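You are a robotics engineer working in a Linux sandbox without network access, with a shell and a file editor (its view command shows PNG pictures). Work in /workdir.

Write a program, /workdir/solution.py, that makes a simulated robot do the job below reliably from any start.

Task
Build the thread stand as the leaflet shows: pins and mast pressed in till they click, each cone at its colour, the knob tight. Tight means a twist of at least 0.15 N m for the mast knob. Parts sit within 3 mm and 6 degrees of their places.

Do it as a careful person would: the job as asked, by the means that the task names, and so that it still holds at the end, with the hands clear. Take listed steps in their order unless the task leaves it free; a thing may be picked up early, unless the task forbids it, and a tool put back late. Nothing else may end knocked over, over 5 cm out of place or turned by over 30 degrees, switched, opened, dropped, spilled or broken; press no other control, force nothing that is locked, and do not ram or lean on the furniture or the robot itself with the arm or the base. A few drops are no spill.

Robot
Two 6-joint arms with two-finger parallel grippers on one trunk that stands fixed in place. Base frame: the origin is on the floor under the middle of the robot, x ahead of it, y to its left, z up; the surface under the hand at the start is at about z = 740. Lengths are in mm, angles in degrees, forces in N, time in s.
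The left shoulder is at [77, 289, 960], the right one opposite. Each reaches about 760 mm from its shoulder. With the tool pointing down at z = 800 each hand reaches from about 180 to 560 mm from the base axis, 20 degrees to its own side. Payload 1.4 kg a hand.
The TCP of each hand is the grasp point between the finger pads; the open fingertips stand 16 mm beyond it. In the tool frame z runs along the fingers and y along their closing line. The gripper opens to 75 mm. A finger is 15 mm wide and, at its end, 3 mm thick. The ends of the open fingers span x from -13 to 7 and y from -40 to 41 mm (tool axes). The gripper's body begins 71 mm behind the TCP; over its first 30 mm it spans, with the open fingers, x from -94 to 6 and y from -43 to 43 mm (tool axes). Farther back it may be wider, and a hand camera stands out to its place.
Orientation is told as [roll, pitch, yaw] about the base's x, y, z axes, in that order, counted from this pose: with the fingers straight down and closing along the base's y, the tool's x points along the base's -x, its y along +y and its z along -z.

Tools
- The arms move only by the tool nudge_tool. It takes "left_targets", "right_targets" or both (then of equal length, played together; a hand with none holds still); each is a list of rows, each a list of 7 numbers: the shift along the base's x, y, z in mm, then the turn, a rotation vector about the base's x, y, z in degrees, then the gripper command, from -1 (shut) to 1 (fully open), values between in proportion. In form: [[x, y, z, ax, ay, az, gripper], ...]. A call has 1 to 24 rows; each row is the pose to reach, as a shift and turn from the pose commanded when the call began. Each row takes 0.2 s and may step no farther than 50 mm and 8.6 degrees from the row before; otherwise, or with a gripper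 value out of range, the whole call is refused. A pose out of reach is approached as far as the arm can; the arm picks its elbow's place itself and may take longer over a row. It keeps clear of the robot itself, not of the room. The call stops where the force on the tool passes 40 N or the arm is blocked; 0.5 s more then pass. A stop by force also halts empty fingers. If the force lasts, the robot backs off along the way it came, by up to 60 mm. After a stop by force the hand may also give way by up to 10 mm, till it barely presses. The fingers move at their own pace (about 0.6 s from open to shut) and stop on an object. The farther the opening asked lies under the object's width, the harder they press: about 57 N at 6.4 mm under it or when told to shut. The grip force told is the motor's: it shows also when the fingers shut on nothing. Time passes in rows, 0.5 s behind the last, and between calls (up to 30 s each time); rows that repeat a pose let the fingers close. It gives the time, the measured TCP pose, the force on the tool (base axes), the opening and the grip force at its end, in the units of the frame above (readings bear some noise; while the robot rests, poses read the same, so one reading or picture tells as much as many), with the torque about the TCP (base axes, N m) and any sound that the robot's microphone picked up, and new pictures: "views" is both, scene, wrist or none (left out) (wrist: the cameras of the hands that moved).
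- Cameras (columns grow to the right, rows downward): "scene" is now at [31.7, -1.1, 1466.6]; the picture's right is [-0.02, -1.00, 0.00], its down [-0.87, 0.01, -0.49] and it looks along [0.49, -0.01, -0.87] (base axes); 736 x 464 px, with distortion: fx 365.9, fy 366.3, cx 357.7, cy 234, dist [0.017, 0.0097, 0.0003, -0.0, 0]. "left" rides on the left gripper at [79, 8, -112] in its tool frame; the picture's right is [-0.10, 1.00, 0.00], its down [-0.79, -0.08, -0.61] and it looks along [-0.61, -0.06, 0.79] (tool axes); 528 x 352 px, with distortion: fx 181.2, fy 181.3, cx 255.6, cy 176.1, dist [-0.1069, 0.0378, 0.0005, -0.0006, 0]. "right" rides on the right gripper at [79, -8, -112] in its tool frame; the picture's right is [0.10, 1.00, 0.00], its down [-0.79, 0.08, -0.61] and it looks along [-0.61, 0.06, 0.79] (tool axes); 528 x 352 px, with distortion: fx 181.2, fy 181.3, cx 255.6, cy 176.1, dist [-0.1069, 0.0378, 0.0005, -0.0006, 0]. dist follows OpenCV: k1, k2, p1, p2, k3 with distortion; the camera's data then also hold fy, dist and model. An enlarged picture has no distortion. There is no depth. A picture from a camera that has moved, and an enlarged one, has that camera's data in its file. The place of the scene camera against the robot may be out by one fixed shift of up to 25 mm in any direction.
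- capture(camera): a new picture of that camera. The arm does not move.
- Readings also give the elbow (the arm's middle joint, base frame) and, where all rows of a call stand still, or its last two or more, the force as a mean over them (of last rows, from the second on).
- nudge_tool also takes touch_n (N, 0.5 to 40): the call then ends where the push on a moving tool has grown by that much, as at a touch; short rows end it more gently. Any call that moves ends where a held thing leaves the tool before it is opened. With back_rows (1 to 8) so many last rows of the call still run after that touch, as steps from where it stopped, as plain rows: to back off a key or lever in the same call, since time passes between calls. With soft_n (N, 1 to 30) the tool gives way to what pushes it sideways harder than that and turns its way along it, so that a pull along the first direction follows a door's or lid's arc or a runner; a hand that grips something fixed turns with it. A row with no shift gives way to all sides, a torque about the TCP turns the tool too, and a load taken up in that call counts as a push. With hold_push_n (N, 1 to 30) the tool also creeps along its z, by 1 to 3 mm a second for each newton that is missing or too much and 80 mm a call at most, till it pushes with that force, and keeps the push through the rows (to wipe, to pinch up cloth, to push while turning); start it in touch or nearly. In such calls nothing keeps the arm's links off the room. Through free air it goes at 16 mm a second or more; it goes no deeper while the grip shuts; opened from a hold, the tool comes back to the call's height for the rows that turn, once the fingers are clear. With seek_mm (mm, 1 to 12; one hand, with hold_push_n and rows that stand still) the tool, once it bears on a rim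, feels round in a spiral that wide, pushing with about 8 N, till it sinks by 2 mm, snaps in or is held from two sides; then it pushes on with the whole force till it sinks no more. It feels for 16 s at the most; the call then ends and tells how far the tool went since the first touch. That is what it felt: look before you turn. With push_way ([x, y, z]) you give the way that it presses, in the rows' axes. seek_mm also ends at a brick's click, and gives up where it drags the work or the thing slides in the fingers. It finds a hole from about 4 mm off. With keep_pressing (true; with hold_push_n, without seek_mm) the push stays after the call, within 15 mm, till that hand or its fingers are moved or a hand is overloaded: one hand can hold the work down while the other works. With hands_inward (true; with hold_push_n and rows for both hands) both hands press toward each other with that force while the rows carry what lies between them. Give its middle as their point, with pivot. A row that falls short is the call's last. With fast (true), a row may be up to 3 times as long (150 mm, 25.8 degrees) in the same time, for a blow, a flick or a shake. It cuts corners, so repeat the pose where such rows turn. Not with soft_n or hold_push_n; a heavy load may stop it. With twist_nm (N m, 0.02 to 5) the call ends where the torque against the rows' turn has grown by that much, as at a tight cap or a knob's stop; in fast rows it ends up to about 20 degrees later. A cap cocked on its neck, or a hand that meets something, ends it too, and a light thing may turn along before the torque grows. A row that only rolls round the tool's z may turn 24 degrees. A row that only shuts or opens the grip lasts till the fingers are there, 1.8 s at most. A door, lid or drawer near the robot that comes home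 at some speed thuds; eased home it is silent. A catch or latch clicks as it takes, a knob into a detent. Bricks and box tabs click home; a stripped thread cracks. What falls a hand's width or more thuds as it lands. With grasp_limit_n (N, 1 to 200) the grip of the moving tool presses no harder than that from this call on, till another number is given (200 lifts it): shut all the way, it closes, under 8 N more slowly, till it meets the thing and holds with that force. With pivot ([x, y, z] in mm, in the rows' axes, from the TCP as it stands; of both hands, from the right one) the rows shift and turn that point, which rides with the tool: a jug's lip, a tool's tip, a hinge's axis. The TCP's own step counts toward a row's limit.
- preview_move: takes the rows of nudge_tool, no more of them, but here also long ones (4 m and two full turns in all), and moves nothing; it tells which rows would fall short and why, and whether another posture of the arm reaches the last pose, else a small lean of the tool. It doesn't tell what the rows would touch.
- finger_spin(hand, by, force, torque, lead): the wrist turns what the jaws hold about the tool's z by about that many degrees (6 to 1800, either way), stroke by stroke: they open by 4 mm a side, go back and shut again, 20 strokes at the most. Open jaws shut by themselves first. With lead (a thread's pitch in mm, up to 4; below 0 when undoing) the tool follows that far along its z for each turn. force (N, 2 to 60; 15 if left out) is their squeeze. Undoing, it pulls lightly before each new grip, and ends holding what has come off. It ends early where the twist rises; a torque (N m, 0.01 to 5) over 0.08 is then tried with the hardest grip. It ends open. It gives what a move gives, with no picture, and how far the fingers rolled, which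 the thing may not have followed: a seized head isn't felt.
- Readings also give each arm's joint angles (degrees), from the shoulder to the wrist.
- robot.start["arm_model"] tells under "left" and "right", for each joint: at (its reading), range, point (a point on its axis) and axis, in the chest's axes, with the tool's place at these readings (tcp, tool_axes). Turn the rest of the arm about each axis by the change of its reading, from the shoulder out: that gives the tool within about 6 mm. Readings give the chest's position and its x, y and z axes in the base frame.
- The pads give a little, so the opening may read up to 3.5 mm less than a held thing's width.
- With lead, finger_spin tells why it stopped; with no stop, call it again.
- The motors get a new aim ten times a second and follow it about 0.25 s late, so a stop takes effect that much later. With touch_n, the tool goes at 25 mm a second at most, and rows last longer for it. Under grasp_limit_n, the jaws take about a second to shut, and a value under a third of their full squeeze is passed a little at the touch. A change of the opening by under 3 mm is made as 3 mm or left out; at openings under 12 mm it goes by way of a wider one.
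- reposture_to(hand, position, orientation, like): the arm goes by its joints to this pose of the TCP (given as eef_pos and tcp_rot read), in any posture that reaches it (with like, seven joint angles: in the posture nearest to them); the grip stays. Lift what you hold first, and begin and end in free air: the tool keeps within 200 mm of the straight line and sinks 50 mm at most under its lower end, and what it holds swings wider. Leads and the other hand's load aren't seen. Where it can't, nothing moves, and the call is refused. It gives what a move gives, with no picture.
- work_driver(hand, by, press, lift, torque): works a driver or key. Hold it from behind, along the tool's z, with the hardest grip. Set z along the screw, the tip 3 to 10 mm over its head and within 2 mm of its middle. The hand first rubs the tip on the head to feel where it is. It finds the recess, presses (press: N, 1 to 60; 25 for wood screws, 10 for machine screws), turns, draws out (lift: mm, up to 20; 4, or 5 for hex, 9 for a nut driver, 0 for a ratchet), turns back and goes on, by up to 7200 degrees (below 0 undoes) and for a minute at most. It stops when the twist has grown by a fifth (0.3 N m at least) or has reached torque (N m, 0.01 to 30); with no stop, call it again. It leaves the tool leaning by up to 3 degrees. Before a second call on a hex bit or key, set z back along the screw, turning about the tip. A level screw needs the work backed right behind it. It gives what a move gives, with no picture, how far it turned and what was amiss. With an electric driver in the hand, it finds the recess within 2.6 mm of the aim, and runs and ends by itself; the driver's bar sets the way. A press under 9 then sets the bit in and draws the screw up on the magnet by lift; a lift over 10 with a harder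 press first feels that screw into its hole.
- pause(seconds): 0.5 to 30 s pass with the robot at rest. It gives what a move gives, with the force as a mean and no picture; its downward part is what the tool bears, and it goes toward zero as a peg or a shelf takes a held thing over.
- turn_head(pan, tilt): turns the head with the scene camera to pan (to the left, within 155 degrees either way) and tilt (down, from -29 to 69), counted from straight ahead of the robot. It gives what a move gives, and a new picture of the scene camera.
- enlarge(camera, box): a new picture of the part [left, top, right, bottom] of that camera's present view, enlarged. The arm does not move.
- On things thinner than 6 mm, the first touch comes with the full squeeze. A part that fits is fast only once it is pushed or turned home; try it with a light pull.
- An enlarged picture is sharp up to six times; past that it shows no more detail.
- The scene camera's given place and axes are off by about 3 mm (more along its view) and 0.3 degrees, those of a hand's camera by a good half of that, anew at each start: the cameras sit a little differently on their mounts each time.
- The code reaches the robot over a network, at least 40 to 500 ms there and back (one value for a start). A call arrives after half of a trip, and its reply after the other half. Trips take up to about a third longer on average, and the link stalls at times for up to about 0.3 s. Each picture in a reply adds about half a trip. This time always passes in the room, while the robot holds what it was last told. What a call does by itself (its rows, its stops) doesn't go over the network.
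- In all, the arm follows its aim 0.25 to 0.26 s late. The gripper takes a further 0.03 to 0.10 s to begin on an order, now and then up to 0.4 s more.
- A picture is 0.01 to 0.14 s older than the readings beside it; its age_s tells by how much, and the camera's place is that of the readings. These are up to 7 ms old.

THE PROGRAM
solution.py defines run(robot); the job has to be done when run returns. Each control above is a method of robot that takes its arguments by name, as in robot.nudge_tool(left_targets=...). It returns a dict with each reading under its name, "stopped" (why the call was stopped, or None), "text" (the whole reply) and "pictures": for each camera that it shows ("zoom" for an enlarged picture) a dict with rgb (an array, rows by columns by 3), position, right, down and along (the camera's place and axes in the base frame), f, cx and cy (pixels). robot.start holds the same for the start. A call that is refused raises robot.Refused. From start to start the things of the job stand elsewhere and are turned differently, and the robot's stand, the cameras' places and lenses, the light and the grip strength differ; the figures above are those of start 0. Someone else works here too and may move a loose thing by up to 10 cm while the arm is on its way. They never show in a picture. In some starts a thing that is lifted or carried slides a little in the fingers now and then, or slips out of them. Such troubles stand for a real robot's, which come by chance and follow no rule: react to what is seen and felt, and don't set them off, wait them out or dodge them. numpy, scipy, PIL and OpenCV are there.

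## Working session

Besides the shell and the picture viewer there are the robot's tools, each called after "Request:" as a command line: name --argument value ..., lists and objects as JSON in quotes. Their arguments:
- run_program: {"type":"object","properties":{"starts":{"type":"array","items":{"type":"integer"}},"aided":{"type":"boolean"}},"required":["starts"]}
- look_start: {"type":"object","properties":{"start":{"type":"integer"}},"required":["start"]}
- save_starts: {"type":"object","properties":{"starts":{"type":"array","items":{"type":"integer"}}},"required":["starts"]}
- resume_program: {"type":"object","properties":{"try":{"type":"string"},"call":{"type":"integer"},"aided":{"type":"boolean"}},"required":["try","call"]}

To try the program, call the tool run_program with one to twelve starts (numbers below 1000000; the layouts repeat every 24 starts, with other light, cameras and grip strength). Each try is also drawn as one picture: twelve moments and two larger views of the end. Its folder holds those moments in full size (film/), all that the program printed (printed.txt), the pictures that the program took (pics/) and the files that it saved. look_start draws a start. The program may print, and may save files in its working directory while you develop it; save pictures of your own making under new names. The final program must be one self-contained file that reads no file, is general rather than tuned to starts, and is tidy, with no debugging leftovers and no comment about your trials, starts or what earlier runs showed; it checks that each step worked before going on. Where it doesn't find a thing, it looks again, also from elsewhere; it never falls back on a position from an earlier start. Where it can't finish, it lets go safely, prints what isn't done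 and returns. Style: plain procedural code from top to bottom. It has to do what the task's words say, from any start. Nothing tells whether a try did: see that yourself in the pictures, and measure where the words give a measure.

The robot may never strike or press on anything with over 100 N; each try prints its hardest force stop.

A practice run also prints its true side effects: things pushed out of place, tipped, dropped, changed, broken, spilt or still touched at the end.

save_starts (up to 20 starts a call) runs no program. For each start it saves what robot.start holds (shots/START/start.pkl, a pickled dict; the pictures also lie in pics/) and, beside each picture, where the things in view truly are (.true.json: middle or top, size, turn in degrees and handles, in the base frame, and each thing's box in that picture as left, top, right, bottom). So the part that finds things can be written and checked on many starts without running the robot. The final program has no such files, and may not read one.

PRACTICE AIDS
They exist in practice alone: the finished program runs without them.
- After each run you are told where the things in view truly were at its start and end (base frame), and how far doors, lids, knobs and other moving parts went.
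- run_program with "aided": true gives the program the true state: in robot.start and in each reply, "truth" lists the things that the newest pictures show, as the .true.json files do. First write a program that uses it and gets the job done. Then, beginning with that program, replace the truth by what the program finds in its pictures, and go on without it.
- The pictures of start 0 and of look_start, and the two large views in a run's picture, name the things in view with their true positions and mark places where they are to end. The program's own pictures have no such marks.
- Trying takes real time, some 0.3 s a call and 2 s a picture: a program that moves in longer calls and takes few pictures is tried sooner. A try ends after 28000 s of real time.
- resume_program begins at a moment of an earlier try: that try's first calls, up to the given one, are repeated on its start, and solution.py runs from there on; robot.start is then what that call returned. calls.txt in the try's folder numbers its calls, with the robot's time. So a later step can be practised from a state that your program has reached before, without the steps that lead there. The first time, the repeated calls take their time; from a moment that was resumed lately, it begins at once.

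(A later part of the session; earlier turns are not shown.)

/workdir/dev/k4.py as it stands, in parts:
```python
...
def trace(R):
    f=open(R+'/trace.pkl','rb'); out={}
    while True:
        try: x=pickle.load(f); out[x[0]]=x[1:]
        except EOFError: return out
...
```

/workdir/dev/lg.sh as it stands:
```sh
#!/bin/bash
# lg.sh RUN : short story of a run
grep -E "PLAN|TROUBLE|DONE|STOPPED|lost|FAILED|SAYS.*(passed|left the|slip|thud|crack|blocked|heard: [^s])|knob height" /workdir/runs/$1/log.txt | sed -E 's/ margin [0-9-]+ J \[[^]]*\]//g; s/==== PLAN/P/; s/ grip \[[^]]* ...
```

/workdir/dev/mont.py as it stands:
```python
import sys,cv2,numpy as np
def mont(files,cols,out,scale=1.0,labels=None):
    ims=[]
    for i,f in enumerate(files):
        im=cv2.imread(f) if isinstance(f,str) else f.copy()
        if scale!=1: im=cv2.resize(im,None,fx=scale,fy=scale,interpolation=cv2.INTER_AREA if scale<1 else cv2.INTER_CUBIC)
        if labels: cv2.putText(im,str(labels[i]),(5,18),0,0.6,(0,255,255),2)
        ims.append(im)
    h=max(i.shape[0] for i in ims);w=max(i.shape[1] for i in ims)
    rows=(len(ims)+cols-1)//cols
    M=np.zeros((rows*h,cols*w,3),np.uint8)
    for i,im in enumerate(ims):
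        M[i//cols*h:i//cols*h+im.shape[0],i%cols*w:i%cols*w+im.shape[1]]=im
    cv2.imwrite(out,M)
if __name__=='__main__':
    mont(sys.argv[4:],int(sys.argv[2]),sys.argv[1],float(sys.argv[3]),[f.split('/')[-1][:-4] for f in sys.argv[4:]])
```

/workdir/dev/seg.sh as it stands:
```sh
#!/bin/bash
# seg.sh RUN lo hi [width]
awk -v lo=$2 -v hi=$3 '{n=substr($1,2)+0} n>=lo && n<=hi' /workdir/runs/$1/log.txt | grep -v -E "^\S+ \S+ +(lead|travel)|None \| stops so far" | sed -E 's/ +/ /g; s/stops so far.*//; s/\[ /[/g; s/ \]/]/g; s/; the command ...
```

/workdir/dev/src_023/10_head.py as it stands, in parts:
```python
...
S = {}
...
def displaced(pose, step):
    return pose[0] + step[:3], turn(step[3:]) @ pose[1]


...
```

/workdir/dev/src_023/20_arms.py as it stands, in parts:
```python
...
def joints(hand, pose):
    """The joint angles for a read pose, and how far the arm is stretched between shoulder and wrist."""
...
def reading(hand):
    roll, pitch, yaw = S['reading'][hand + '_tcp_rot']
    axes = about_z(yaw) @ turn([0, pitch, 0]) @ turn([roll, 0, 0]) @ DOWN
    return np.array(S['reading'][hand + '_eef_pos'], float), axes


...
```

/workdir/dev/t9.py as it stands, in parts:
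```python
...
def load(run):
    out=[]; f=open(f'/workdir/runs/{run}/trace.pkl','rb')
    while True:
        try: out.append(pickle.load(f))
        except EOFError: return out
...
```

Request:
run_program --starts '[55,56,67,68,52,39,45,85]'

```text
start 55: the program ran to its end; ended at 1709 s after 1152 calls; force stops 0; side effects: none; picture: runs/023_start55/film.png
truly, at the start (base frame, mm): felt disc middle [480.0, 285.0, 761.0], turned -90.0 degrees; cone holder middle [566.0, -452.0, 751.0], turned 159.0 degrees; yellow overlock cone middle [576.0, 307.0, 793.0], turned 28.0 degrees; felt disc middle [480.0, 200.0, 761.0], turned -90.0 degrees; cone holder middle [359.0, -183.0, 766.0], turned 118.0 degrees; green overlock cone middle [674.0, 306.0, 793.0], turned 58.0 degrees; felt disc middle [395.0, 285.0, 761.0], turned -90.0 degrees; cone holder middle [465.0, -5.0, 766.0], turned -71.0 degrees; red overlock cone middle [556.0, 219.0, 793.0], turned -91.0 degrees; felt disc middle [395.0, 200.0, 761.0], turned -90.0 degrees; cone holder middle [327.0, -251.0, 755.0], turned 26.0 degrees; blue overlock cone middle [666.0, 203.0, 793.0], turned 10.0 degrees; thread guide bar middle [420.0, -30.0, 763.0], turned -90.0 degrees; spool pin middle [645.0, -253.0, 792.0], turned -90.0 degrees; spool pin middle [645.0, -298.0, 792.0], turned -90.0 degrees; spool pin middle [645.0, -343.0, 792.0], turned -90.0 degrees
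truly, at the end (base frame, mm): felt disc middle [591.0, 12.0, 771.0], turned -90.0 degrees; yellow overlock cone middle [592.0, 82.0, 816.0], turned -17.0 degrees; felt disc middle [590.0, -92.0, 771.0], turned -120.0 degrees; cone holder middle [591.0, 12.0, 789.0], turned -180.0 degrees; green overlock cone middle [591.0, 12.0, 816.0], turned 57.0 degrees; felt disc middle [591.0, 83.0, 771.0], turned -120.0 degrees; cone holder middle [591.0, 82.0, 789.0], turned -98.0 degrees; red overlock cone middle [592.0, -92.0, 816.0], turned -121.0 degrees; felt disc middle [591.0, -162.0, 771.0], turned -116.0 degrees; cone holder middle [591.0, -92.0, 789.0], turned 87.0 degrees; blue overlock cone middle [593.0, -161.0, 816.0], turned -6.0 degrees; thread guide bar middle [590.0, -40.0, 921.0], turned -90.0 degrees; spool pin middle [590.0, 12.0, 798.0], turned -60.0 degrees; guide mast middle [590.0, -40.0, 846.0], turned -91.0 degrees; mast knob middle [590.0, -40.0, 935.0], turned -53.0 degrees
The thread stand is built.

start 56: the program ran to its end; ended at 1449 s after 989 calls; force stops 0; side effects: none; picture: runs/023_start56/film.png
truly, at the start (base frame, mm): felt disc middle [430.0, 235.0, 761.0], turned -90.0 degrees; cone holder middle [441.0, -107.0, 766.0], turned -94.0 degrees; yellow overlock cone middle [515.0, 235.0, 793.0], turned -90.0 degrees; felt disc middle [430.0, 150.0, 761.0], turned -90.0 degrees; cone holder middle [305.0, -122.0, 766.0], turned -55.0 degrees; green overlock cone middle [600.0, 235.0, 793.0], turned -90.0 degrees; felt disc middle [345.0, 235.0, 761.0], turned -90.0 degrees; cone holder middle [269.0, -377.0, 751.0], turned -88.0 degrees; red overlock cone middle [515.0, 150.0, 793.0], turned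 -90.0 degrees; felt disc middle [345.0, 150.0, 761.0], turned -90.0 degrees; cone holder middle [364.0, -283.0, 766.0], turned -30.0 degrees; blue overlock cone middle [615.0, 157.0, 793.0], turned 20.0 degrees; thread guide bar middle [370.0, -80.0, 763.0], turned -90.0 degrees; spool pin middle [595.0, -303.0, 792.0], turned -90.0 degrees; spool pin middle [595.0, -348.0, 792.0], turned -90.0 degrees; spool pin middle [595.0, -393.0, 792.0], turned -90.0 degrees
truly, at the end (base frame, mm): felt disc middle [541.0, 32.0, 771.0], turned -102.0 degrees; cone holder middle [540.0, 32.0, 789.0], turned -59.0 degrees; yellow overlock cone middle [541.0, 32.0, 816.0], turned -112.0 degrees; felt disc middle [540.0, -142.0, 771.0], turned -166.0 degrees; cone holder middle [540.0, -142.0, 789.0], turned -83.0 degrees; green overlock cone middle [542.0, -38.0, 816.0], turned -120.0 degrees; felt disc middle [540.0, -38.0, 771.0], turned -119.0 degrees; cone holder middle [541.0, -212.0, 789.0], turned 79.0 degrees; red overlock cone middle [541.0, -144.0, 816.0], turned -120.0 degrees; felt disc middle [540.0, -212.0, 771.0], turned -104.0 degrees; cone holder middle [540.0, -38.0, 789.0], turned 15.0 degrees; blue overlock cone middle [542.0, -212.0, 816.0], turned 20.0 degrees; thread guide bar middle [540.0, -90.0, 921.0], turned 90.0 degrees; spool pin middle [540.0, 32.0, 798.0], turned -60.0 degrees; guide mast middle [540.0, -90.0, 846.0], turned -90.0 degrees; mast knob middle [540.0, -90.0, 935.0], turned -33.0 degrees
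The thread stand is built.

start 67: the program ran to its end; ended at 1650 s after 1032 calls; force stops 0; side effects: none; picture: runs/023_start67/film.png
truly, at the start (base frame, mm): felt disc middle [430.0, 235.0, 761.0], turned -90.0 degrees; cone holder middle [311.0, -130.0, 766.0], turned -48.0 degrees; yellow overlock cone middle [515.0, 235.0, 793.0], turned -90.0 degrees; felt disc middle [430.0, 150.0, 761.0], turned -90.0 degrees; cone holder middle [459.0, -279.0, 766.0], turned 125.0 degrees; green overlock cone middle [731.0, 247.0, 758.0], turned 95.0 degrees; felt disc middle [345.0, 235.0, 761.0], turned -90.0 degrees; cone holder middle [452.0, -458.0, 766.0], turned 118.0 degrees; red overlock cone middle [524.0, 129.0, 793.0], turned 43.0 degrees; felt disc middle [345.0, 150.0, 761.0], turned -90.0 degrees; cone holder middle [617.0, -479.0, 755.0], turned 169.0 degrees; blue overlock cone middle [601.0, 167.0, 793.0], turned -177.0 degrees; thread guide bar middle [370.0, -80.0, 763.0], turned -90.0 degrees; spool pin middle [595.0, -303.0, 792.0], turned -90.0 degrees; spool pin middle [595.0, -348.0, 792.0], turned -90.0 degrees; spool pin middle [595.0, -393.0, 792.0], turned -90.0 degrees
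truly, at the end (base frame, mm): felt disc middle [541.0, 32.0, 771.0], turned -119.0 degrees; cone holder middle [541.0, -142.0, 789.0], turned -77.0 degrees; yellow overlock cone middle [542.0, 32.0, 816.0], turned -105.0 degrees; felt disc middle [541.0, -142.0, 771.0], turned -165.0 degrees; cone holder middle [541.0, 32.0, 789.0], turned 138.0 degrees; green overlock cone middle [540.0, -40.0, 816.0], turned 98.0 degrees; felt disc middle [541.0, -38.0, 771.0], turned -135.0 degrees; red overlock cone middle [539.0, -142.0, 816.0], turned 13.0 degrees; felt disc middle [541.0, -211.0, 771.0], turned -105.0 degrees; blue overlock cone middle [542.0, -211.0, 816.0], turned 169.0 degrees; thread guide bar middle [540.0, -90.0, 921.0], turned 90.0 degrees; spool pin middle [540.0, 32.0, 798.0], turned -60.0 degrees; guide mast middle [540.0, -90.0, 846.0], turned -90.0 degrees; mast knob middle [540.0, -90.0, 935.0], turned 99.0 degrees
The thread stand is built.

start 68: the program ran to its end; ended at 1413 s after 933 calls; force stops 0; side effects: none; picture: runs/023_start68/film.png
truly, at the start (base frame, mm): felt disc middle [380.0, 235.0, 761.0], turned -90.0 degrees; cone holder middle [286.0, -453.0, 766.0], turned -98.0 degrees; yellow overlock cone middle [467.0, 244.0, 793.0], turned 145.0 degrees; felt disc middle [380.0, 150.0, 761.0], turned -90.0 degrees; cone holder middle [556.0, -508.0, 751.0], turned -29.0 degrees; green overlock cone middle [563.0, 247.0, 793.0], turned -111.0 degrees; felt disc middle [295.0, 235.0, 761.0], turned -90.0 degrees; cone holder middle [372.0, -502.0, 751.0], turned -178.0 degrees; red overlock cone middle [473.0, 124.0, 793.0], turned -61.0 degrees; felt disc middle [295.0, 150.0, 761.0], turned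 -90.0 degrees; cone holder middle [371.0, -148.0, 766.0], turned 64.0 degrees; blue overlock cone middle [639.0, 211.0, 782.0], turned -174.0 degrees; thread guide bar middle [320.0, -80.0, 763.0], turned -90.0 degrees; spool pin middle [545.0, -303.0, 792.0], turned -90.0 degrees; spool pin middle [545.0, -348.0, 792.0], turned -90.0 degrees; spool pin middle [545.0, -393.0, 792.0], turned -90.0 degrees
truly, at the end (base frame, mm): felt disc middle [490.0, -38.0, 771.0], turned -134.0 degrees; yellow overlock cone middle [491.0, 34.0, 816.0], turned 101.0 degrees; felt disc middle [489.0, -212.0, 771.0], turned -104.0 degrees; green overlock cone middle [491.0, -38.0, 816.0], turned -141.0 degrees; felt disc middle [491.0, 32.0, 771.0], turned -75.0 degrees; red overlock cone middle [488.0, -142.0, 816.0], turned -92.0 degrees; felt disc middle [491.0, -141.0, 771.0], turned -120.0 degrees; cone holder middle [490.0, 33.0, 789.0], turned 63.0 degrees; blue overlock cone middle [492.0, -212.0, 816.0], turned 140.0 degrees; thread guide bar middle [490.0, -90.0, 921.0], turned 90.0 degrees; spool pin middle [490.0, 32.0, 798.0], turned -46.0 degrees; guide mast middle [490.0, -90.0, 846.0], turned -90.0 degrees; mast knob middle [490.0, -90.0, 935.0], turned -150.0 degrees; yellow t-shirt middle [517.0, -696.0, 766.0], its own corners (two of the hem, then the upper outer ends) [[535.0, -704.0, 741.0], [501.0, -646.0, 741.0], [479.0, -609.0, 745.0], [583.0, -769.0, 741.0]], the middle of its top edge [516.0, -581.0, 741.0], 24% lying open
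The thread stand is built.

start 52: the program ran to its end; ended at 1474 s after 955 calls; force stops 0; side effects: none; picture: runs/023_start52/film.png
truly, at the start (base frame, mm): felt disc middle [430.0, 285.0, 761.0], turned -90.0 degrees; cone holder middle [283.0, -449.0, 751.0], turned 164.0 degrees; yellow overlock cone middle [530.0, 321.0, 793.0], turned -180.0 degrees; felt disc middle [430.0, 200.0, 761.0], turned -90.0 degrees; cone holder middle [309.0, -122.0, 766.0], turned -63.0 degrees; green overlock cone middle [595.0, 311.0, 793.0], turned -102.0 degrees; felt disc middle [345.0, 285.0, 761.0], turned -90.0 degrees; cone holder middle [348.0, -240.0, 766.0], turned -120.0 degrees; red overlock cone middle [521.0, 168.0, 793.0], turned 81.0 degrees; felt disc middle [345.0, 200.0, 761.0], turned -90.0 degrees; cone holder middle [409.0, -385.0, 766.0], turned -139.0 degrees; blue overlock cone middle [721.0, 234.0, 758.0], turned 100.0 degrees; thread guide bar middle [370.0, -30.0, 763.0], turned -90.0 degrees; spool pin middle [595.0, -253.0, 792.0], turned -90.0 degrees; spool pin middle [595.0, -298.0, 792.0], turned -90.0 degrees; spool pin middle [595.0, -343.0, 792.0], turned -90.0 degrees
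truly, at the end (base frame, mm): felt disc middle [541.0, 12.0, 771.0], turned -91.0 degrees; cone holder middle [540.0, -162.0, 789.0], turned -143.0 degrees; yellow overlock cone middle [542.0, 82.0, 816.0], turned 135.0 degrees; felt disc middle [541.0, -92.0, 771.0], turned -102.0 degrees; cone holder middle [541.0, 82.0, 789.0], turned -8.0 degrees; green overlock cone middle [539.0, 14.0, 816.0], turned -132.0 degrees; felt disc middle [541.0, 83.0, 771.0], turned -135.0 degrees; cone holder middle [540.0, 13.0, 789.0], turned -86.0 degrees; red overlock cone middle [541.0, -91.0, 816.0], turned 52.0 degrees; felt disc middle [541.0, -162.0, 771.0], turned -136.0 degrees; cone holder middle [541.0, -92.0, 789.0], turned -21.0 degrees; blue overlock cone middle [542.0, -161.0, 816.0], turned 37.0 degrees; thread guide bar middle [540.0, -40.0, 921.0], turned -90.0 degrees; spool pin middle [540.0, -162.0, 798.0], turned -75.0 degrees; guide mast middle [540.0, -40.0, 846.0], turned -90.0 degrees; mast knob middle [540.0, -40.0, 935.0], turned -167.0 degrees
The thread stand is built.

start 39: the program ran to its end; ended at 1419 s after 909 calls; force stops 0; side effects: none; picture: runs/023_start39/film.png
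truly, at the start (base frame, mm): felt disc middle [380.0, 235.0, 761.0], turned -90.0 degrees; cone holder middle [335.0, -484.0, 755.0], turned 130.0 degrees; yellow overlock cone middle [465.0, 235.0, 793.0], turned -90.0 degrees; felt disc middle [380.0, 150.0, 761.0], turned -90.0 degrees; cone holder middle [316.0, -324.0, 766.0], turned 106.0 degrees; green overlock cone middle [668.0, 235.0, 758.0], turned 89.0 degrees; felt disc middle [295.0, 235.0, 761.0], turned -90.0 degrees; cone holder middle [572.0, -505.0, 751.0], turned -1.0 degrees; red overlock cone middle [465.0, 150.0, 793.0], turned -90.0 degrees; felt disc middle [295.0, 150.0, 761.0], turned -90.0 degrees; cone holder middle [385.0, -460.0, 766.0], turned 47.0 degrees; blue overlock cone middle [551.0, 126.0, 793.0], turned 149.0 degrees; thread guide bar middle [320.0, -80.0, 763.0], turned -90.0 degrees; spool pin middle [545.0, -303.0, 792.0], turned -90.0 degrees; spool pin middle [545.0, -348.0, 792.0], turned -90.0 degrees; spool pin middle [545.0, -393.0, 792.0], turned -90.0 degrees
truly, at the end (base frame, mm): felt disc middle [491.0, -38.0, 771.0], turned -138.0 degrees; yellow overlock cone middle [490.0, 33.0, 816.0], turned -105.0 degrees; felt disc middle [490.0, -212.0, 771.0], turned -91.0 degrees; cone holder middle [490.0, -38.0, 789.0], turned 116.0 degrees; green overlock cone middle [490.0, -38.0, 816.0], turned 22.0 degrees; felt disc middle [490.0, 32.0, 771.0], turned -90.0 degrees; red overlock cone middle [490.0, -143.0, 816.0], turned -122.0 degrees; felt disc middle [490.0, -142.0, 771.0], turned -104.0 degrees; cone holder middle [491.0, 32.0, 789.0], turned 90.0 degrees; blue overlock cone middle [493.0, -212.0, 816.0], turned 131.0 degrees; thread guide bar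 middle [490.0, -90.0, 921.0], turned -91.0 degrees; spool pin middle [490.0, 32.0, 798.0], turned -45.0 degrees; guide mast middle [490.0, -90.0, 846.0], turned -91.0 degrees; mast knob middle [490.0, -90.0, 935.0], turned 111.0 degrees; yellow t-shirt middle [517.0, -696.0, 766.0], its own corners (two of the hem, then the upper outer ends) [[535.0, -704.0, 741.0], [501.0, -646.0, 741.0], [479.0, -609.0, 745.0], [583.0, -769.0, 741.0]], the middle of its top edge [516.0, -581.0, 741.0], 24% lying open
The thread stand is built.

start 45: the program ran to its end; ended at 1629 s after 1120 calls; force stops 1, the hardest at 41 N; side effects: none; picture: runs/023_start45/film.png
truly, at the start (base frame, mm): felt disc middle [430.0, 235.0, 761.0], turned -90.0 degrees; cone holder middle [542.0, -516.0, 751.0], turned 2.0 degrees; yellow overlock cone middle [512.0, 256.0, 793.0], turned -149.0 degrees; felt disc middle [430.0, 150.0, 761.0], turned -90.0 degrees; cone holder middle [424.0, -206.0, 766.0], turned -96.0 degrees; green overlock cone middle [675.0, 239.0, 782.0], turned 118.0 degrees; felt disc middle [345.0, 235.0, 761.0], turned -90.0 degrees; cone holder middle [275.0, -413.0, 755.0], turned 43.0 degrees; red overlock cone middle [540.0, 163.0, 793.0], turned 59.0 degrees; felt disc middle [345.0, 150.0, 761.0], turned -90.0 degrees; cone holder middle [424.0, -301.0, 766.0], turned -35.0 degrees; blue overlock cone middle [619.0, 63.0, 793.0], turned -18.0 degrees; thread guide bar middle [370.0, -80.0, 763.0], turned -90.0 degrees; spool pin middle [595.0, -303.0, 792.0], turned -90.0 degrees; spool pin middle [595.0, -348.0, 792.0], turned -90.0 degrees; spool pin middle [595.0, -393.0, 792.0], turned -90.0 degrees
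truly, at the end (base frame, mm): felt disc middle [540.0, 32.0, 771.0], turned -104.0 degrees; yellow overlock cone middle [540.0, 32.0, 816.0], turned 172.0 degrees; felt disc middle [539.0, -142.0, 771.0], turned -165.0 degrees; cone holder middle [540.0, 32.0, 789.0], turned -82.0 degrees; green overlock cone middle [538.0, -37.0, 816.0], turned 93.0 degrees; felt disc middle [540.0, -38.0, 771.0], turned -135.0 degrees; cone holder middle [540.0, -142.0, 789.0], turned 13.0 degrees; red overlock cone middle [542.0, -142.0, 816.0], turned 14.0 degrees; felt disc middle [540.0, -212.0, 771.0], turned -105.0 degrees; blue overlock cone middle [541.0, -211.0, 816.0], turned -33.0 degrees; thread guide bar middle [355.0, -81.0, 763.0], turned -98.0 degrees; spool pin middle [540.0, -38.0, 798.0], turned -61.0 degrees; guide mast middle [368.0, -405.0, 781.0], turned -81.0 degrees; mast knob middle [386.0, -360.0, 761.0], turned 101.0 degrees
Stopped: a mast is out of reach. Not done: mast, guide bar, knob, last check.

start 85: the program ran to its end; ended at 1557 s after 890 calls; force stops 0; side effects: none; picture: runs/023_start85/film.png
truly, at the start (base frame, mm): felt disc middle [330.0, 385.0, 761.0], turned -90.0 degrees; cone holder middle [375.0, -168.0, 766.0], turned -86.0 degrees; yellow overlock cone middle [425.0, 403.0, 793.0], turned 90.0 degrees; felt disc middle [330.0, 300.0, 761.0], turned -90.0 degrees; cone holder middle [298.0, -116.0, 766.0], turned -33.0 degrees; green overlock cone middle [541.0, 420.0, 793.0], turned -57.0 degrees; felt disc middle [245.0, 385.0, 761.0], turned -90.0 degrees; cone holder middle [334.0, -267.0, 766.0], turned 99.0 degrees; red overlock cone middle [415.0, 300.0, 793.0], turned -90.0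 degrees; felt disc middle [245.0, 300.0, 761.0], turned -90.0 degrees; cone holder middle [387.0, -229.0, 766.0], turned 3.0 degrees; blue overlock cone middle [512.0, 278.0, 793.0], turned -163.0 degrees; thread guide bar middle [270.0, 70.0, 763.0], turned -90.0 degrees; spool pin middle [495.0, -153.0, 792.0], turned -90.0 degrees; spool pin middle [495.0, -198.0, 792.0], turned -90.0 degrees; spool pin middle [495.0, -243.0, 792.0], turned -90.0 degrees
truly, at the end (base frame, mm): felt disc middle [441.0, -61.0, 771.0], turned 88.0 degrees; cone holder middle [441.0, 8.0, 789.0], turned -82.0 degrees; yellow overlock cone middle [440.0, 183.0, 816.0], turned 29.0 degrees; felt disc middle [441.0, 9.0, 771.0], turned -158.0 degrees; cone holder middle [441.0, 182.0, 789.0], turned 27.0 degrees; green overlock cone middle [442.0, 112.0, 816.0], turned -71.0 degrees; felt disc middle [441.0, 113.0, 771.0], turned 164.0 degrees; cone holder middle [441.0, -62.0, 789.0], turned 108.0 degrees; red overlock cone middle [443.0, 8.0, 816.0], turned -175.0 degrees; felt disc middle [441.0, 182.0, 771.0], turned -29.0 degrees; blue overlock cone middle [442.0, -64.0, 816.0], turned 153.0 degrees; thread guide bar middle [440.0, 60.0, 921.0], turned -90.0 degrees; spool pin middle [440.0, 182.0, 798.0], turned -60.0 degrees; guide mast middle [440.0, 60.0, 846.0], turned -90.0 degrees; mast knob middle [440.0, 60.0, 935.0], turned 40.0 degrees; yellow t-shirt middle [467.0, -546.0, 766.0], its own corners (two of the hem, then the upper outer ends) [[485.0, -554.0, 741.0], [451.0, -496.0, 741.0], [429.0, -459.0, 745.0], [533.0, -619.0, 741.0]], the middle of its top edge [466.0, -431.0, 741.0], 24% lying open
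The thread stand is built.
```

```bash
cd /workdir/dev; ./lg.sh 023_start45 200
```

```text
[41 62s] P pin right 7.21 from [ 54. -258. -18.] up to [ 0. 122. -12.] last tilt 37 > tilt 38
[73 110s] DONE pin [0.1 0. 0. ]
[73 110s] P pin right 6.72 from [ 55. -213. -18.] up to [ 0. 52. -12.] last tilt 30 > tilt 30
[107 157s] DONE pin [0.3 0. 0.3]
[107 157s] P pin right 6.84 from [ 54. -303. -18.] up to [ -0. -52. -12.] last tilt 30 > tilt 30
[133 194s] DONE pin [-0.1 0.1 -0.3]
[133 194s] P pin right 6.67 from [ 54. -348. -18.] up to [ -0. -122. -12.] last tilt 30 > tilt 30
[161 231s] DONE pin [ 0.2 -0.2 0.4]
[166 231s] P disc right 8.73 from [-194. 241. -10.] up to [ -0. -122. 0.] last tilt 20 > tilt 20
[192 277s] DONE disc [ 0.6 -0.3 0. ]
[192 277s] P disc right 9.13 from [-109. 240. -10.] up to [ -0. -52. 0.] last tilt 30 > tilt 30
[229 335s] DONE disc [-1. 0.2 0. ]
[229 335s] P disc right 9.64 from [-194. 326. -10.] up to [ 0. 52. 0.] last tilt 40 > tilt 40
[232 347s] locate FAILED
[256 381s] DONE disc [1. 0.2 0. ]
[256 381s] P disc left 8.01 from [-109. 326. -10.] up to [ 0. 122. 0.] last tilt 30 > tilt 30
[283 422s] DONE disc [ 1. -0.1 0. ]
[288 422s] P holder right 8.44 from [-116. -116. -18.] up to [ 0. 122. 5.] last tilt 38 > tilt 38
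[317 469s] DONE holder [ 1.1 -0.6 0. ]
[317 469s] P holder right 7.84 from [-116. -211. -18.] up to [ 0. 52. 5.] last tilt 30 > tilt 30
[348 515s] DONE holder [2. 0. 0.]
[348 515s] P holder right 9.96 from [-266. -323. -29.] up to [ -0. -52. 5.] last tilt 37 > tilt 38
[350 521s] locate FAILED
[374 556s] DONE holder [1.7 0.2 0. ]
[374 556s] P holder right 19.39 from [ 1. -411. -16.] LYING to [-211. -192. -4.] VIA tilt 22 > tilt 22
[376 564s] locate FAILED
[397 592s] P holder right 10.34 from [-213. -191. -5.] LYING to [ -0. -122. 5.] last tilt 38 > tilt 60
[424 632s] DONE holder [0.7 0.1 0. ]
[429 632s] P blue right 9.05 from [ 80. 153. -18.] up to [ -0. -122. 5.] last tilt 53 > tilt 52
[432 645s] locate FAILED
[454 678s] DONE blue [1.5 0.7 0. ]
[454 678s] P red left 8.51 from [ 1. 253. -18.] up to [ -0. -52. 5.] last tilt 53 > tilt 52
[476 720s] DONE red [3.2 0.3 0. ]
[476 720s] P green left 8.03 from [136. 329. -29.] up to [ 0. 52. 5.] last tilt 45 > tilt 45
[486 737s] stopped in row 6 (left hand): the held thing left the tool; the commanded pose is now the measured one | 
[486 740s] TROUBLE the left hand was stopped on its way: stopped in row 6 (left hand): the held thing left the tool; the commanded pose is now the measured one
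[492 750s] P yellow left 7.04 from [-27. 347. -18.] up to [ 0. 122. 5.] last tilt 30 > tilt 30
[501 766s] stopped in row 9 (left hand): the held thing left the tool; the commanded pose is now the measured one | heard: thud
[501 769s] TROUBLE the left hand was stopped on its way: stopped in row 9 (left hand): the held thing left the tool; the commanded pose is now the measured one
[551 833s] P green left 9.86 from [149. 332. -29.] up to [ 0. 52. 5.] last tilt 53 > tilt 52
[554 842s] locate FAILED
[578 879s] DONE green [-0.3 1.3 -0. ]
[584 891s] P yellow left 18.51 from [ 18. 319. 5.] LYING to [-149. 159. 6.] VIA tilt 25 > tilt 25
[609 934s] P yellow left 10.15 from [-151. 159. 6.] LYING to [ 0. 122. 5.] last tilt 28 > tilt 68
[628 964s] TROUBLE the cone lies badly in the fingers
[640 983s] P yellow left 11.98 from [-149. 155. 5.] LYING to [ 0. 122. 5.] last tilt 20 > tilt 75
[667 1030s] DONE yellow [ 0.8 -0.4 -0. ]
[669 1030s] P mast right 7.26 from [-190. -310. -18.] up to [ 0. 0. -12.] last tilt 30 > tilt 30
[700 1076s] locate FAILED
[709 1082s] stopped in row 3 (right hand): the force on the tool passed its limit at 41 N (the readings are from after the stop); the commanded pose is now the measured one | stops so far: 1, the hard
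[859 1254s] TROUBLE the mast does not go into its place
[875 1274s] lost bar 0.79 0.23
[882 1292s] P mast right 18.28 from [-263. -300. -13.] LYING to [ 0. 0. -12.] last tilt 23 > tilt 68
[891 1305s] TROUBLE the mast is not between the fingers
[902 1330s] P mast right 25.48 from [-269. -300. -13.] LYING to [ 0. 0. -12.] last tilt 15 > tilt 75
[916 1352s] locate FAILED
[919 1354s] locate FAILED
[934 1373s] locate FAILED
[938 1377s] locate FAILED
[941 1379s] locate FAILED
[948 1388s] locate FAILED
[952 1391s] locate FAILED
[955 1393s] locate FAILED
[961 1400s] locate FAILED
[970 1410s] stopped in row 3 (right hand): the arm was blocked; the commanded pose is now the measured one | stops so far: 2, the hardest at 41 N
[974 1416s] locate FAILED
[977 1418s] locate FAILED
[983 1424s] locate FAILED
[993 1435s] stopped in row 3 (right hand): the arm was blocked; the commanded pose is now the measured one | stops so far: 3, the hardest at 41 N
[997 1441s] locate FAILED
[1000 1444s] locate FAILED
[1003 1446s] locate FAILED
[1013 1457s] stopped in row 3 (right hand): the arm was blocked; the commanded pose is now the measured one | stops so far: 4, the hardest at 41 N
[1017 1463s] locate FAILED
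[1020 1465s] locate FAILED
[1027 1474s] locate FAILED
[1037 1484s] stopped in row 3 (right hand): the arm was blocked; the commanded pose is now the measured one | stops so far: 5, the hardest at 41 N
[1041 1490s] locate FAILED
[1044 1492s] locate FAILED
[1050 1499s] locate FAILED
[1060 1510s] stopped in row 3 (right hand): the arm was blocked; the commanded pose is now the measured one | stops so far: 6, the hardest at 41 N
[1064 1516s] locate FAILED
[1067 1518s] locate FAILED
[1073 1525s] locate FAILED
[1083 1536s] stopped in row 3 (right hand): the arm was blocked; the commanded pose is now the measured one | stops so far: 7, the hardest at 41 N
[1085 1541s] TROUBLE the mast does not go into its place
[1100 1561s] P mast right 18.31 from [-253. -345. -13.] LYING to [ 0. 0. -12.] last tilt 22 > tilt 68
[1103 1571s] TROUBLE the mast is not where it was
[1120 1629s] STOPPED a mast is out of reach ['mast', 'guide bar', 'knob', 'last check']
```

View /workdir/runs/023_start45/film.png

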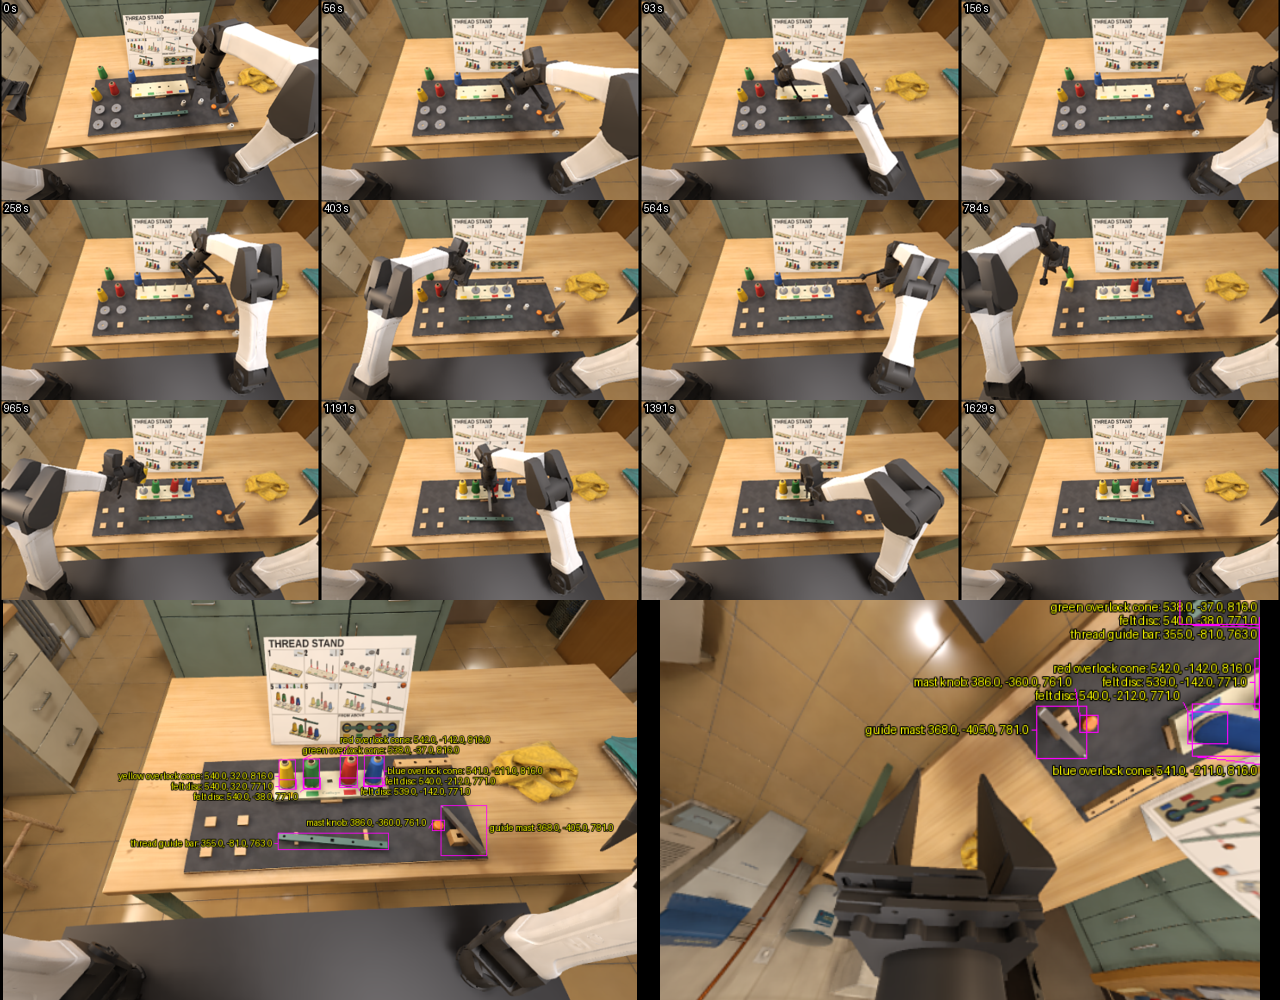

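```bash
cd /workdir/dev; ./seg.sh 023_start45 669 760 210
```

```text
[669 1030s] say inspect mast 0.91 0.88 [-0. 0.2 -0.1 -0.2 -0. 0.1] False
[669 1030s] ==== PLAN mast 7.26 from [-190. -310. -18.] up to [0. 0. -12.] last grip [-3.2 0. 110.5] tilt 30 margin 74 J [-21. -2. 138. 16. 80. -25.] > tilt 30 margin 60 J [26. 44. 72. 37. 103. 17.] cpu 76
[671 1034s] locate [-0.1 0.1 -0.1 0.1 -0.1 -0.1] 0.86 183
[672 1034s] take mast [-0.3 0.3 0.8 0.1 0.4 0.] 0.86 ev 0.92 w 28.1
[673 1036s] settle 1 [1.4 -0.7 0.] 0.57 [-0.3 -0.4 0.2]
[675 1042s] settle 1 [0.4 0.4 0.] 0.49 [-0.3 -0.3 0.1]
[676 1043s] shut miss [-0.7 -0.6 -0.5 0.2 0.3 -0.2] F [2.1, -0.4, 0.2] w 13.2 g 51.1
[681 1053s] locate [-0.9 -0.2 -0.5 0. -0.1 0.2] 0.97 152
[683 1053s] say head [0. 0.1 -0.] 1.0 127
[683 1053s] held mast [3.1 0.3 -1.6 -0. 1.2 -0.2] 0.86 ev 0.81 w 13.2
[683 1053s] say offer 0 0
[685 1055s] locate [-0.3 0.3 0.4 0.1 -0.1 0.1] 0.95 134
[697 1073s] settle 11 [-8.8 -2.3 0.] 3.59 [-0.3 1. 0.5]
[698 1074s] say dipped [-3.1 -1.2 2.5] [5.6, 0.8, 38.2]
[700 1076s] locate WIDE [2.9 1.4 3.6 0.1 -0.3 0.1] 0.09 9
[700 1076s] locate FAILED
[701 1076s] say dip [-3.7 -1.1 1.7] read [-3.6 -1.4 1.6] tilt 1.24 [5.8, 1.5, 36.1]
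[704 1080s] locate [0.2 -0. 0. 0. -0. -0.] 0.06 10
[704 1080s] locate WIDE [5.1 0.4 3.2 0.5 -2.3 -0.7] 1.0 169
[706 1080s] say head [0.2 0. -0.] 1.0 125
[706 1080s] held mast [-1.5 -0.1 0.8 -0.2 -0.9 -0.] 0.9 ev 0.82 w 13.2
[706 1080s] say offer 0 0
[708 1082s] locate [0.1 -0.1 0.3 -0.1 0. -0.] 0.1 18
[708 1082s] locate WIDE [-0.2 1.6 4.9 0.4 -1. 0.2] 1.0 166
[709 1082s] stopped in row 3: the force on the tool passed its limit at 41 N (the readings are from after the stop)| 
[709 1084s] settle 0 [14.1 1.1 0.] -10.72 [-0.7 0.3 -0.2]
[710 1085s] say dipped [-44.6 -6.5 -12.7] [2.6, -1.9, 22.0]
[713 1092s] locate WIDE [1.9 -2.8 0.1 -0.2 -1. -0.4] 0.78 40
[714 1092s] say dip [-53.4 0.4 -12.4] read [-57.1 -6.6 -19.5] tilt 15.2 [3.5, -1.6, 16.8]
[717 1097s] locate [-0.1 -0.2 -0.4 0. 0. 0.3] 0.25 45
[717 1097s] locate WIDE [-1.6 -0.5 -3.5 -0.3 0.6 0.1] 0.99 180
[719 1097s] say head [0.1 0.1 -0.] 1.0 106
[719 1097s] held mast [0. 0.4 -0. -0. 0. -0.] 0.66 ev 0.5 w 13.2
[719 1097s] say offer 1.5 0
[721 1099s] locate [-0.6 -0.4 -1. -0. 0.1 0.] 0.99 164
[724 1104s] settle 3 [-0.2 0.4 0.] -0.08 [-0.2 -0. -0.2]
[725 1105s] say dipped [1.4 1.3 3.1] [-1.9, -1.7, -0.6]
[727 1106s] locate WIDE [-0. -0.2 0.4 0.1 -0.2 -0.] 0.96 149
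[728 1106s] say dip [-1.6 -0.6 5.5] read [-1. -0.4 6.6] tilt 0.34 [-2.7, -1.9, 0.8]
[729 1108s] press 2 miss [-4.1 -2. -4.7 -0.4 1.2 0.1] F [3.3, 2.0, 0.0] w 13.2 g 51.2
[730 1110s] press 8 miss [-7.9 -3.3 -8.9 -0.6 1.9 0.2] F [2.0, 0.8, -0.5] w 13.2 g 50.9
[731 1111s] press 14 miss [-13.6 -6.5 -13.5 -1.3 3.4 0.2] F [0.5, -0.3, -0.4] w 13.2 g 50.1
[732 1112s] press 20 miss [-15.4 -5.9 -15.2 -1.3 3.8 0.4] F [2.9, 1.3, 6.4] w 13.2 g 51.0
[733 1113s] press 26 miss [-14.4 -5.7 -17.4 -1.2 3.7 0.4] F [4.0, 0.0, 9.7] w 13.2 g 50.7
[734 1115s] press 32 miss [-15. -6.3 -19.6 -1.3 4.1 0.3] F [1.8, -1.0, 9.5] w 13.2 g 51.4
[735 1116s] press 38 miss [-13.6 -6.6 -22.4 -1.2 3.8 0.1] F [3.5, -1.6, 12.7] w 13.2 g 50.9
[736 1117s] press 44 miss [-12. -7.1 -25.4 -1.1 3.3 -0.] F [6.1, -1.3, 14.9] w 13.2 g 50.9
[737 1118s] press 50 miss [-11.6 -7.7 -29.2 -1.3 3.5 -0.2] F [6.4, -0.7, 15.8] w 13.2 g 50.5
[738 1120s] press 56 miss [-10.8 -8.6 -32.2 -1.3 3.4 -0.5] F [11.2, -0.8, 17.0] w 13.2 g 50.6
[739 1121s] press eased miss [-7.1 -2.9 -7. 0. 1.8 -0.2] F [0.0, -0.4, -2.0] w 13.2 g 51.2
[742 1124s] locate [0.5 -0.7 -0.3 0. -0.1 -0.2] 0.89 127
[744 1124s] say head [0.3 0.1 -0.] 1.0 118
[744 1124s] held mast [-0. -0.4 0. -0. 0. 0.1] 0.62 ev 0.56 w 13.2
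[744 1124s] say offer -1.5 0
[746 1127s] locate [0.3 -0.7 -0.1 -0.1 -0. -0.1] 0.94 148
[747 1129s] settle 1 [0.2 0.7 0.] -0.85 [0.3 0.2 -0.]
[748 1130s] say dipped [0.6 1.8 2.8] [-0.6, -0.3, -0.4]
[750 1132s] locate WIDE [0.1 -0.6 -0.1 0.1 -0.1 0.] 0.96 160
[751 1132s] say dip [-1.5 -0.6 7.3] read [-1.2 -0.3 7.6] tilt 0.55 [-3.1, -1.4, -0.7]
[752 1133s] press 2 miss [-1.9 -2.5 -4.6 -0.7 0.7 -0.2] F [3.3, 2.2, -1.1] w 13.2 g 51.1
[753 1135s] press 8 miss [-6.3 -3.9 -8.5 -1. 1.6 -0.1] F [1.7, 0.6, -1.7] w 13.2 g 51.0
[754 1136s] press 14 miss [-13.2 -5.4 -12.6 -1.3 3.5 0.1] F [-3.5, -1.3, 0.3] w 13.2 g 51.2
[755 1137s] press 20 miss [-20.2 -7.5 -18.6 -1.9 5.1 0.3] F [-0.6, -0.9, 0.1] w 13.2 g 51.1
[756 1139s] press 26 miss [-28.5 -10.4 -25.6 -2.2 7.5 0.5] F [-2.4, -0.5, -0.6] w 13.2 g 50.7
[757 1140s] press 32 miss [-35.6 -12.6 -31.3 -2.8 9.4 0.6] F [-0.4, -0.4, -0.9] w 13.2 g 51.1
[758 1141s] press 38 miss [-43.6 -14.4 -36.9 -3.3 11.2 0.8] F [-2.1, -0.8, -0.1] w 13.2 g 50.8
[759 1142s] press 44 miss [-51.7 -17. -42.3 -3.9 13.1 0.5] F [0.1, -1.2, -0.2] w 13.2 g 50.8
[760 1144s] press 50 miss [-52.5 -17.2 -44.6 -3.7 13.6 0.6] F [0.4, -0.5, 5.4] w 13.2 g 51.1
```

```bash
cd /workdir/dev; cat k4.py; ls ../runs/023_start45/ | grep -E "^0(6[7-9]|7[0-2])" | tr '\n' ' '; python3 - <<'EOF'
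from off import *
f=open('/workdir/runs/023_start45/trace.pkl','rb')
while True:
    try: c,kw,r,cmd=pickle.load(f)
    except EOFError: break
    if 684<=c<=712:
        h='right'; S['reading']=r; S[h]=dict(shoulder=cmd[h][1])
        rows=np.array(kw['right_targets']); end=displaced(cmd[h][0],rows[-1,:6])
        print(c,len(rows),'cmd',joints(h,end)[0],'read',joints(h,reading(h))[0],'pos',reading(h)[0],'F',r['right_force'],r['right_ft_torque'],(r['stopped'] or '')[:40],{k:v for k,v in kw.items() if 'targets' not in k and k!='views'})
EOF
```

```text
from off import *
import off
off.__dict__['note']=lambda *a:None
def trace(R):
    f=open(R+'/trace.pkl','rb'); out={}
    while True:
        try: x=pickle.load(f); out[x[0]]=x[1:]
        except EOFError: return out
if __name__=='__main__':
  s=int(sys.argv[1]); R=f'/workdir/runs/021_start{s}'; T=trace(R)
  restore(sorted(glob.glob(R+'/*_bar.pkl'))[0]); hand,st=longest_stroke()
  for n in range(int(sys.argv[2]),int(sys.argv[3])):
    if n not in T: continue
    kw,r,c=T[n]; S['reading']=r; rows=np.array(kw[hand+'_targets']); cmd=displaced(c[hand][0],rows[-1][:6]); t=tool(hand); k=nearest_of(hand,st)
    print(n,len(rows),'k',k,'tool',difference(t,st[k])[:3],'cmd-read',difference(cmd,reading(hand)),'dJ',joints(hand,cmd)[0]-read_angles(hand),'F',np.array(r[hand+'_force']),'w',r[hand+'_gripper_width'],(r['stopped'] or '')[:30])
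0672_take.jpg 0672_take.pkl 0683_held.jpg 0683_held.pkl 0683_heldH.jpg 0700_nolocate.jpg 0701_gauge.jpg 0706_held.jpg 0706_held.pkl 0706_heldH.jpg 0714_gauge.jpg 0719_held.jpg 0719_held.pkl 0719_heldH.jpg 0728_gauge.jpg 684 4 cmd [ 26.2  42.   70.4  39.  103.7  17.9] read [ 26.2  41.2  70.5  39.6 102.8  17. ] pos [538.8 -91.8 894.1] F [-0.9, 0.9, 10.6] [-0.07, 0.42, 0.03]  {}
686 3 cmd [ 26.   43.   69.7  39.6 102.8  17. ] read [ 26.   42.5  69.1  39.3 103.2  17. ] pos [545.3 -91.5 891.4] F [-4.6, -1.4, 15.6] [-0.11, 0.53, -0.01]  {'touch_n': 10}
687 3 cmd [ 26.2  43.1  69.9  39.3 103.2  17. ] read [ 26.2  43.   69.3  37.  104.5  17. ] pos [553.1 -90.  889.6] F [-1.3, -1.4, 17.4] [-0.12, 0.5, 0.05]  {'touch_n': 10}
688 3 cmd [ 26.1  42.5  70.4  39.6 102.8  17.9] read [ 26.2  42.4  70.5  36.  104.3  17.1] pos [551.9 -89.8 889.1] F [0.8, -0.1, 17.6] [-0.12, 0.31, 0.05]  {'touch_n': 10}
689 3 cmd [ 26.1  43.1  70.2  39.6 102.8  17.9] read [ 26.1  42.7  70.3  36.4 104.2  17.2] pos [551.4 -91.1 887.2] F [-0.2, -0.8, 19.7] [-0.11, 0.27, 0.0]  {'touch_n': 10}
690 3 cmd [ 26.2  43.1  70.3  39.6 102.8  17.9] read [ 26.2  42.9  70.2  36.8 104.1  17.4] pos [549.3 -90.6 884.7] F [2.5, 0.4, 22.7] [-0.13, 0.2, 0.0]  {'touch_n': 10}
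691 3 cmd [ 26.2  42.5  70.4  39.6 102.8  17.2] read [ 26.   42.7  70.4  36.8 103.5  17.3] pos [548.9 -90.6 885.3] F [2.5, -0.4, 18.5] [-0.07, -0.21, -0.05]  {'touch_n': 10}
692 3 cmd [ 26.2  43.   70.2  39.6 102.8  17.5] read [ 26.1  43.5  69.2  37.9 103.5  17.2] pos [548.8 -89.8 883.2] F [2.2, -1.4, 21.2] [-0.11, -0.13, 0.03]  {'touch_n': 10}
693 3 cmd [ 26.3  42.1  71.3  37.9 103.5  17.2] read [ 26.3  42.2  71.6  36.  103.9  17.1] pos [546.8 -90.  884.1] F [6.3, 0.6, 23.0] [-0.05, -0.21, 0.06]  {'touch_n': 10}
694 3 cmd [ 26.1  43.1  70.2  39.6 102.8  17.9] read [ 26.1  43.3  70.6  36.9 103.6  17.3] pos [546.7 -90.9 878.7] F [6.9, 0.6, 24.3] [-0.03, -0.32, 0.04]  {'touch_n': 10}
695 3 cmd [ 26.4  41.6  72.5  36.9 103.6  17.3] read [ 26.4  42.   72.5  35.5 104.   17.2] pos [544.9 -90.4 881.8] F [7.2, 0.3, 23.7] [-0.01, -0.41, 0.06]  {'touch_n': 10}
696 3 cmd [ 26.1  43.1  70.2  39.6 102.8  17.9] read [ 26.2  43.3  70.6  37.1 103.7  17.6] pos [545.9 -91.1 878.3] F [5.6, -0.2, 24.7] [-0.02, -0.43, 0.01]  {'touch_n': 10}
697 3 cmd [ 26.4  41.7  72.3  37.1 103.7  17.6] read [ 26.3  42.3  72.2  36.7 103.7  17.8] pos [541.3 -91.7 879.2] F [7.3, 1.3, 24.7] [0.05, -0.54, 0.0]  {'touch_n': 10}
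698 4 cmd [ 26.4  43.2  72.3  37.1 103.7  17.6] read [ 26.3  42.9  71.6  37.2 103.8  17.7] pos [541.3 -91.8 875.9] F [5.6, 0.8, 38.2] [-0.02, 0.08, 0.0]  {}
699 5 cmd [ 26.4  42.1  73.9  35.  103.8  17.8] read [ 26.3  42.   73.3  35.7 103.8  17.8] pos [540.5 -92.2 876.7] F [5.8, 1.5, 36.1] [-0.07, 0.05, -0.01]  {}
702 4 cmd [ 26.3  40.8  69.8  40.6 103.8  17.8] read [ 26.3  41.5  70.6  42.9 101.5  18.3] pos [524.1 -92.7 886.5] F [3.3, 1.2, 16.0] [0.22, -0.67, -0.02]  {}
703 3 cmd [ 26.1  42.1  68.   41.6 103.8  16.8] read [ 26.3  42.8  68.5  44.7 101.5  18.5] pos [524.6 -92.2 884.6] F [2.4, 0.4, 21.8] [0.22, -0.52, -0.02]  {}
707 4 cmd [ 26.3  44.2  68.2  42.4 102.8  16.8] read [ 26.5  43.9  67.6  45.3 102.   17.4] pos [524.9 -92.8 879.4] F [0.5, 0.5, 30.4] [0.28, -0.17, 0.0]  {}
709 3 cmd [ 25.9  46.7  65.1  45.3 102.   17.4] read [ 26.2  44.3  64.7  46.4 101.9  17.5] pos [533.4 -90.7 890.9] F [-1.3, 0.4, 17.4] [-0.07, 0.3, 0.02] stopped in row 3 (right hand): the force {'touch_n': 10}
710 4 cmd [ 26.2  48.2  64.7  46.4 101.9  17.5] read [ 26.   47.4  64.2  38.4 105.1  16.8] pos [564.6 -88.1 877.1] F [2.6, -1.9, 22.0] [-0.03, 0.38, 0.04]  {}
711 24 cmd [ 27.7  38.7  83.4  27.7 106.1  18.6] read [ 27.3  38.8  82.4  19.8 109.   16.8] pos [560.3 -89.7 880.1] F [3.1, -1.2, 17.6] [-0.22, 0.29, 0.09]  {}
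712 3 cmd [ 27.8  38.1  84.8  26.9 106.2  18.8] read [ 27.5  38.4  83.6  18.9 109.3  16.8] pos [558.6 -89.6 879.6] F [3.5, -1.6, 16.8] [-0.22, 0.28, 0.09]  {}
```

```bash
cd /workdir/dev; R=../runs/023_start45; python3 mont.py /tmp/m.png 3 0.55 $R/0672_take.jpg $R/0683_held.jpg $R/0683_heldH.jpg $R/0700_nolocate.jpg $R/0701_gauge.jpg $R/0706_held.jpg $R/0706_heldH.jpg $R/0719_held.jpg $R/0719_heldH.jpg; python3 -c "
from PIL import Image; print(Image.open('/tmp/m.png').size)"
```

```text
(1215, 762)
```

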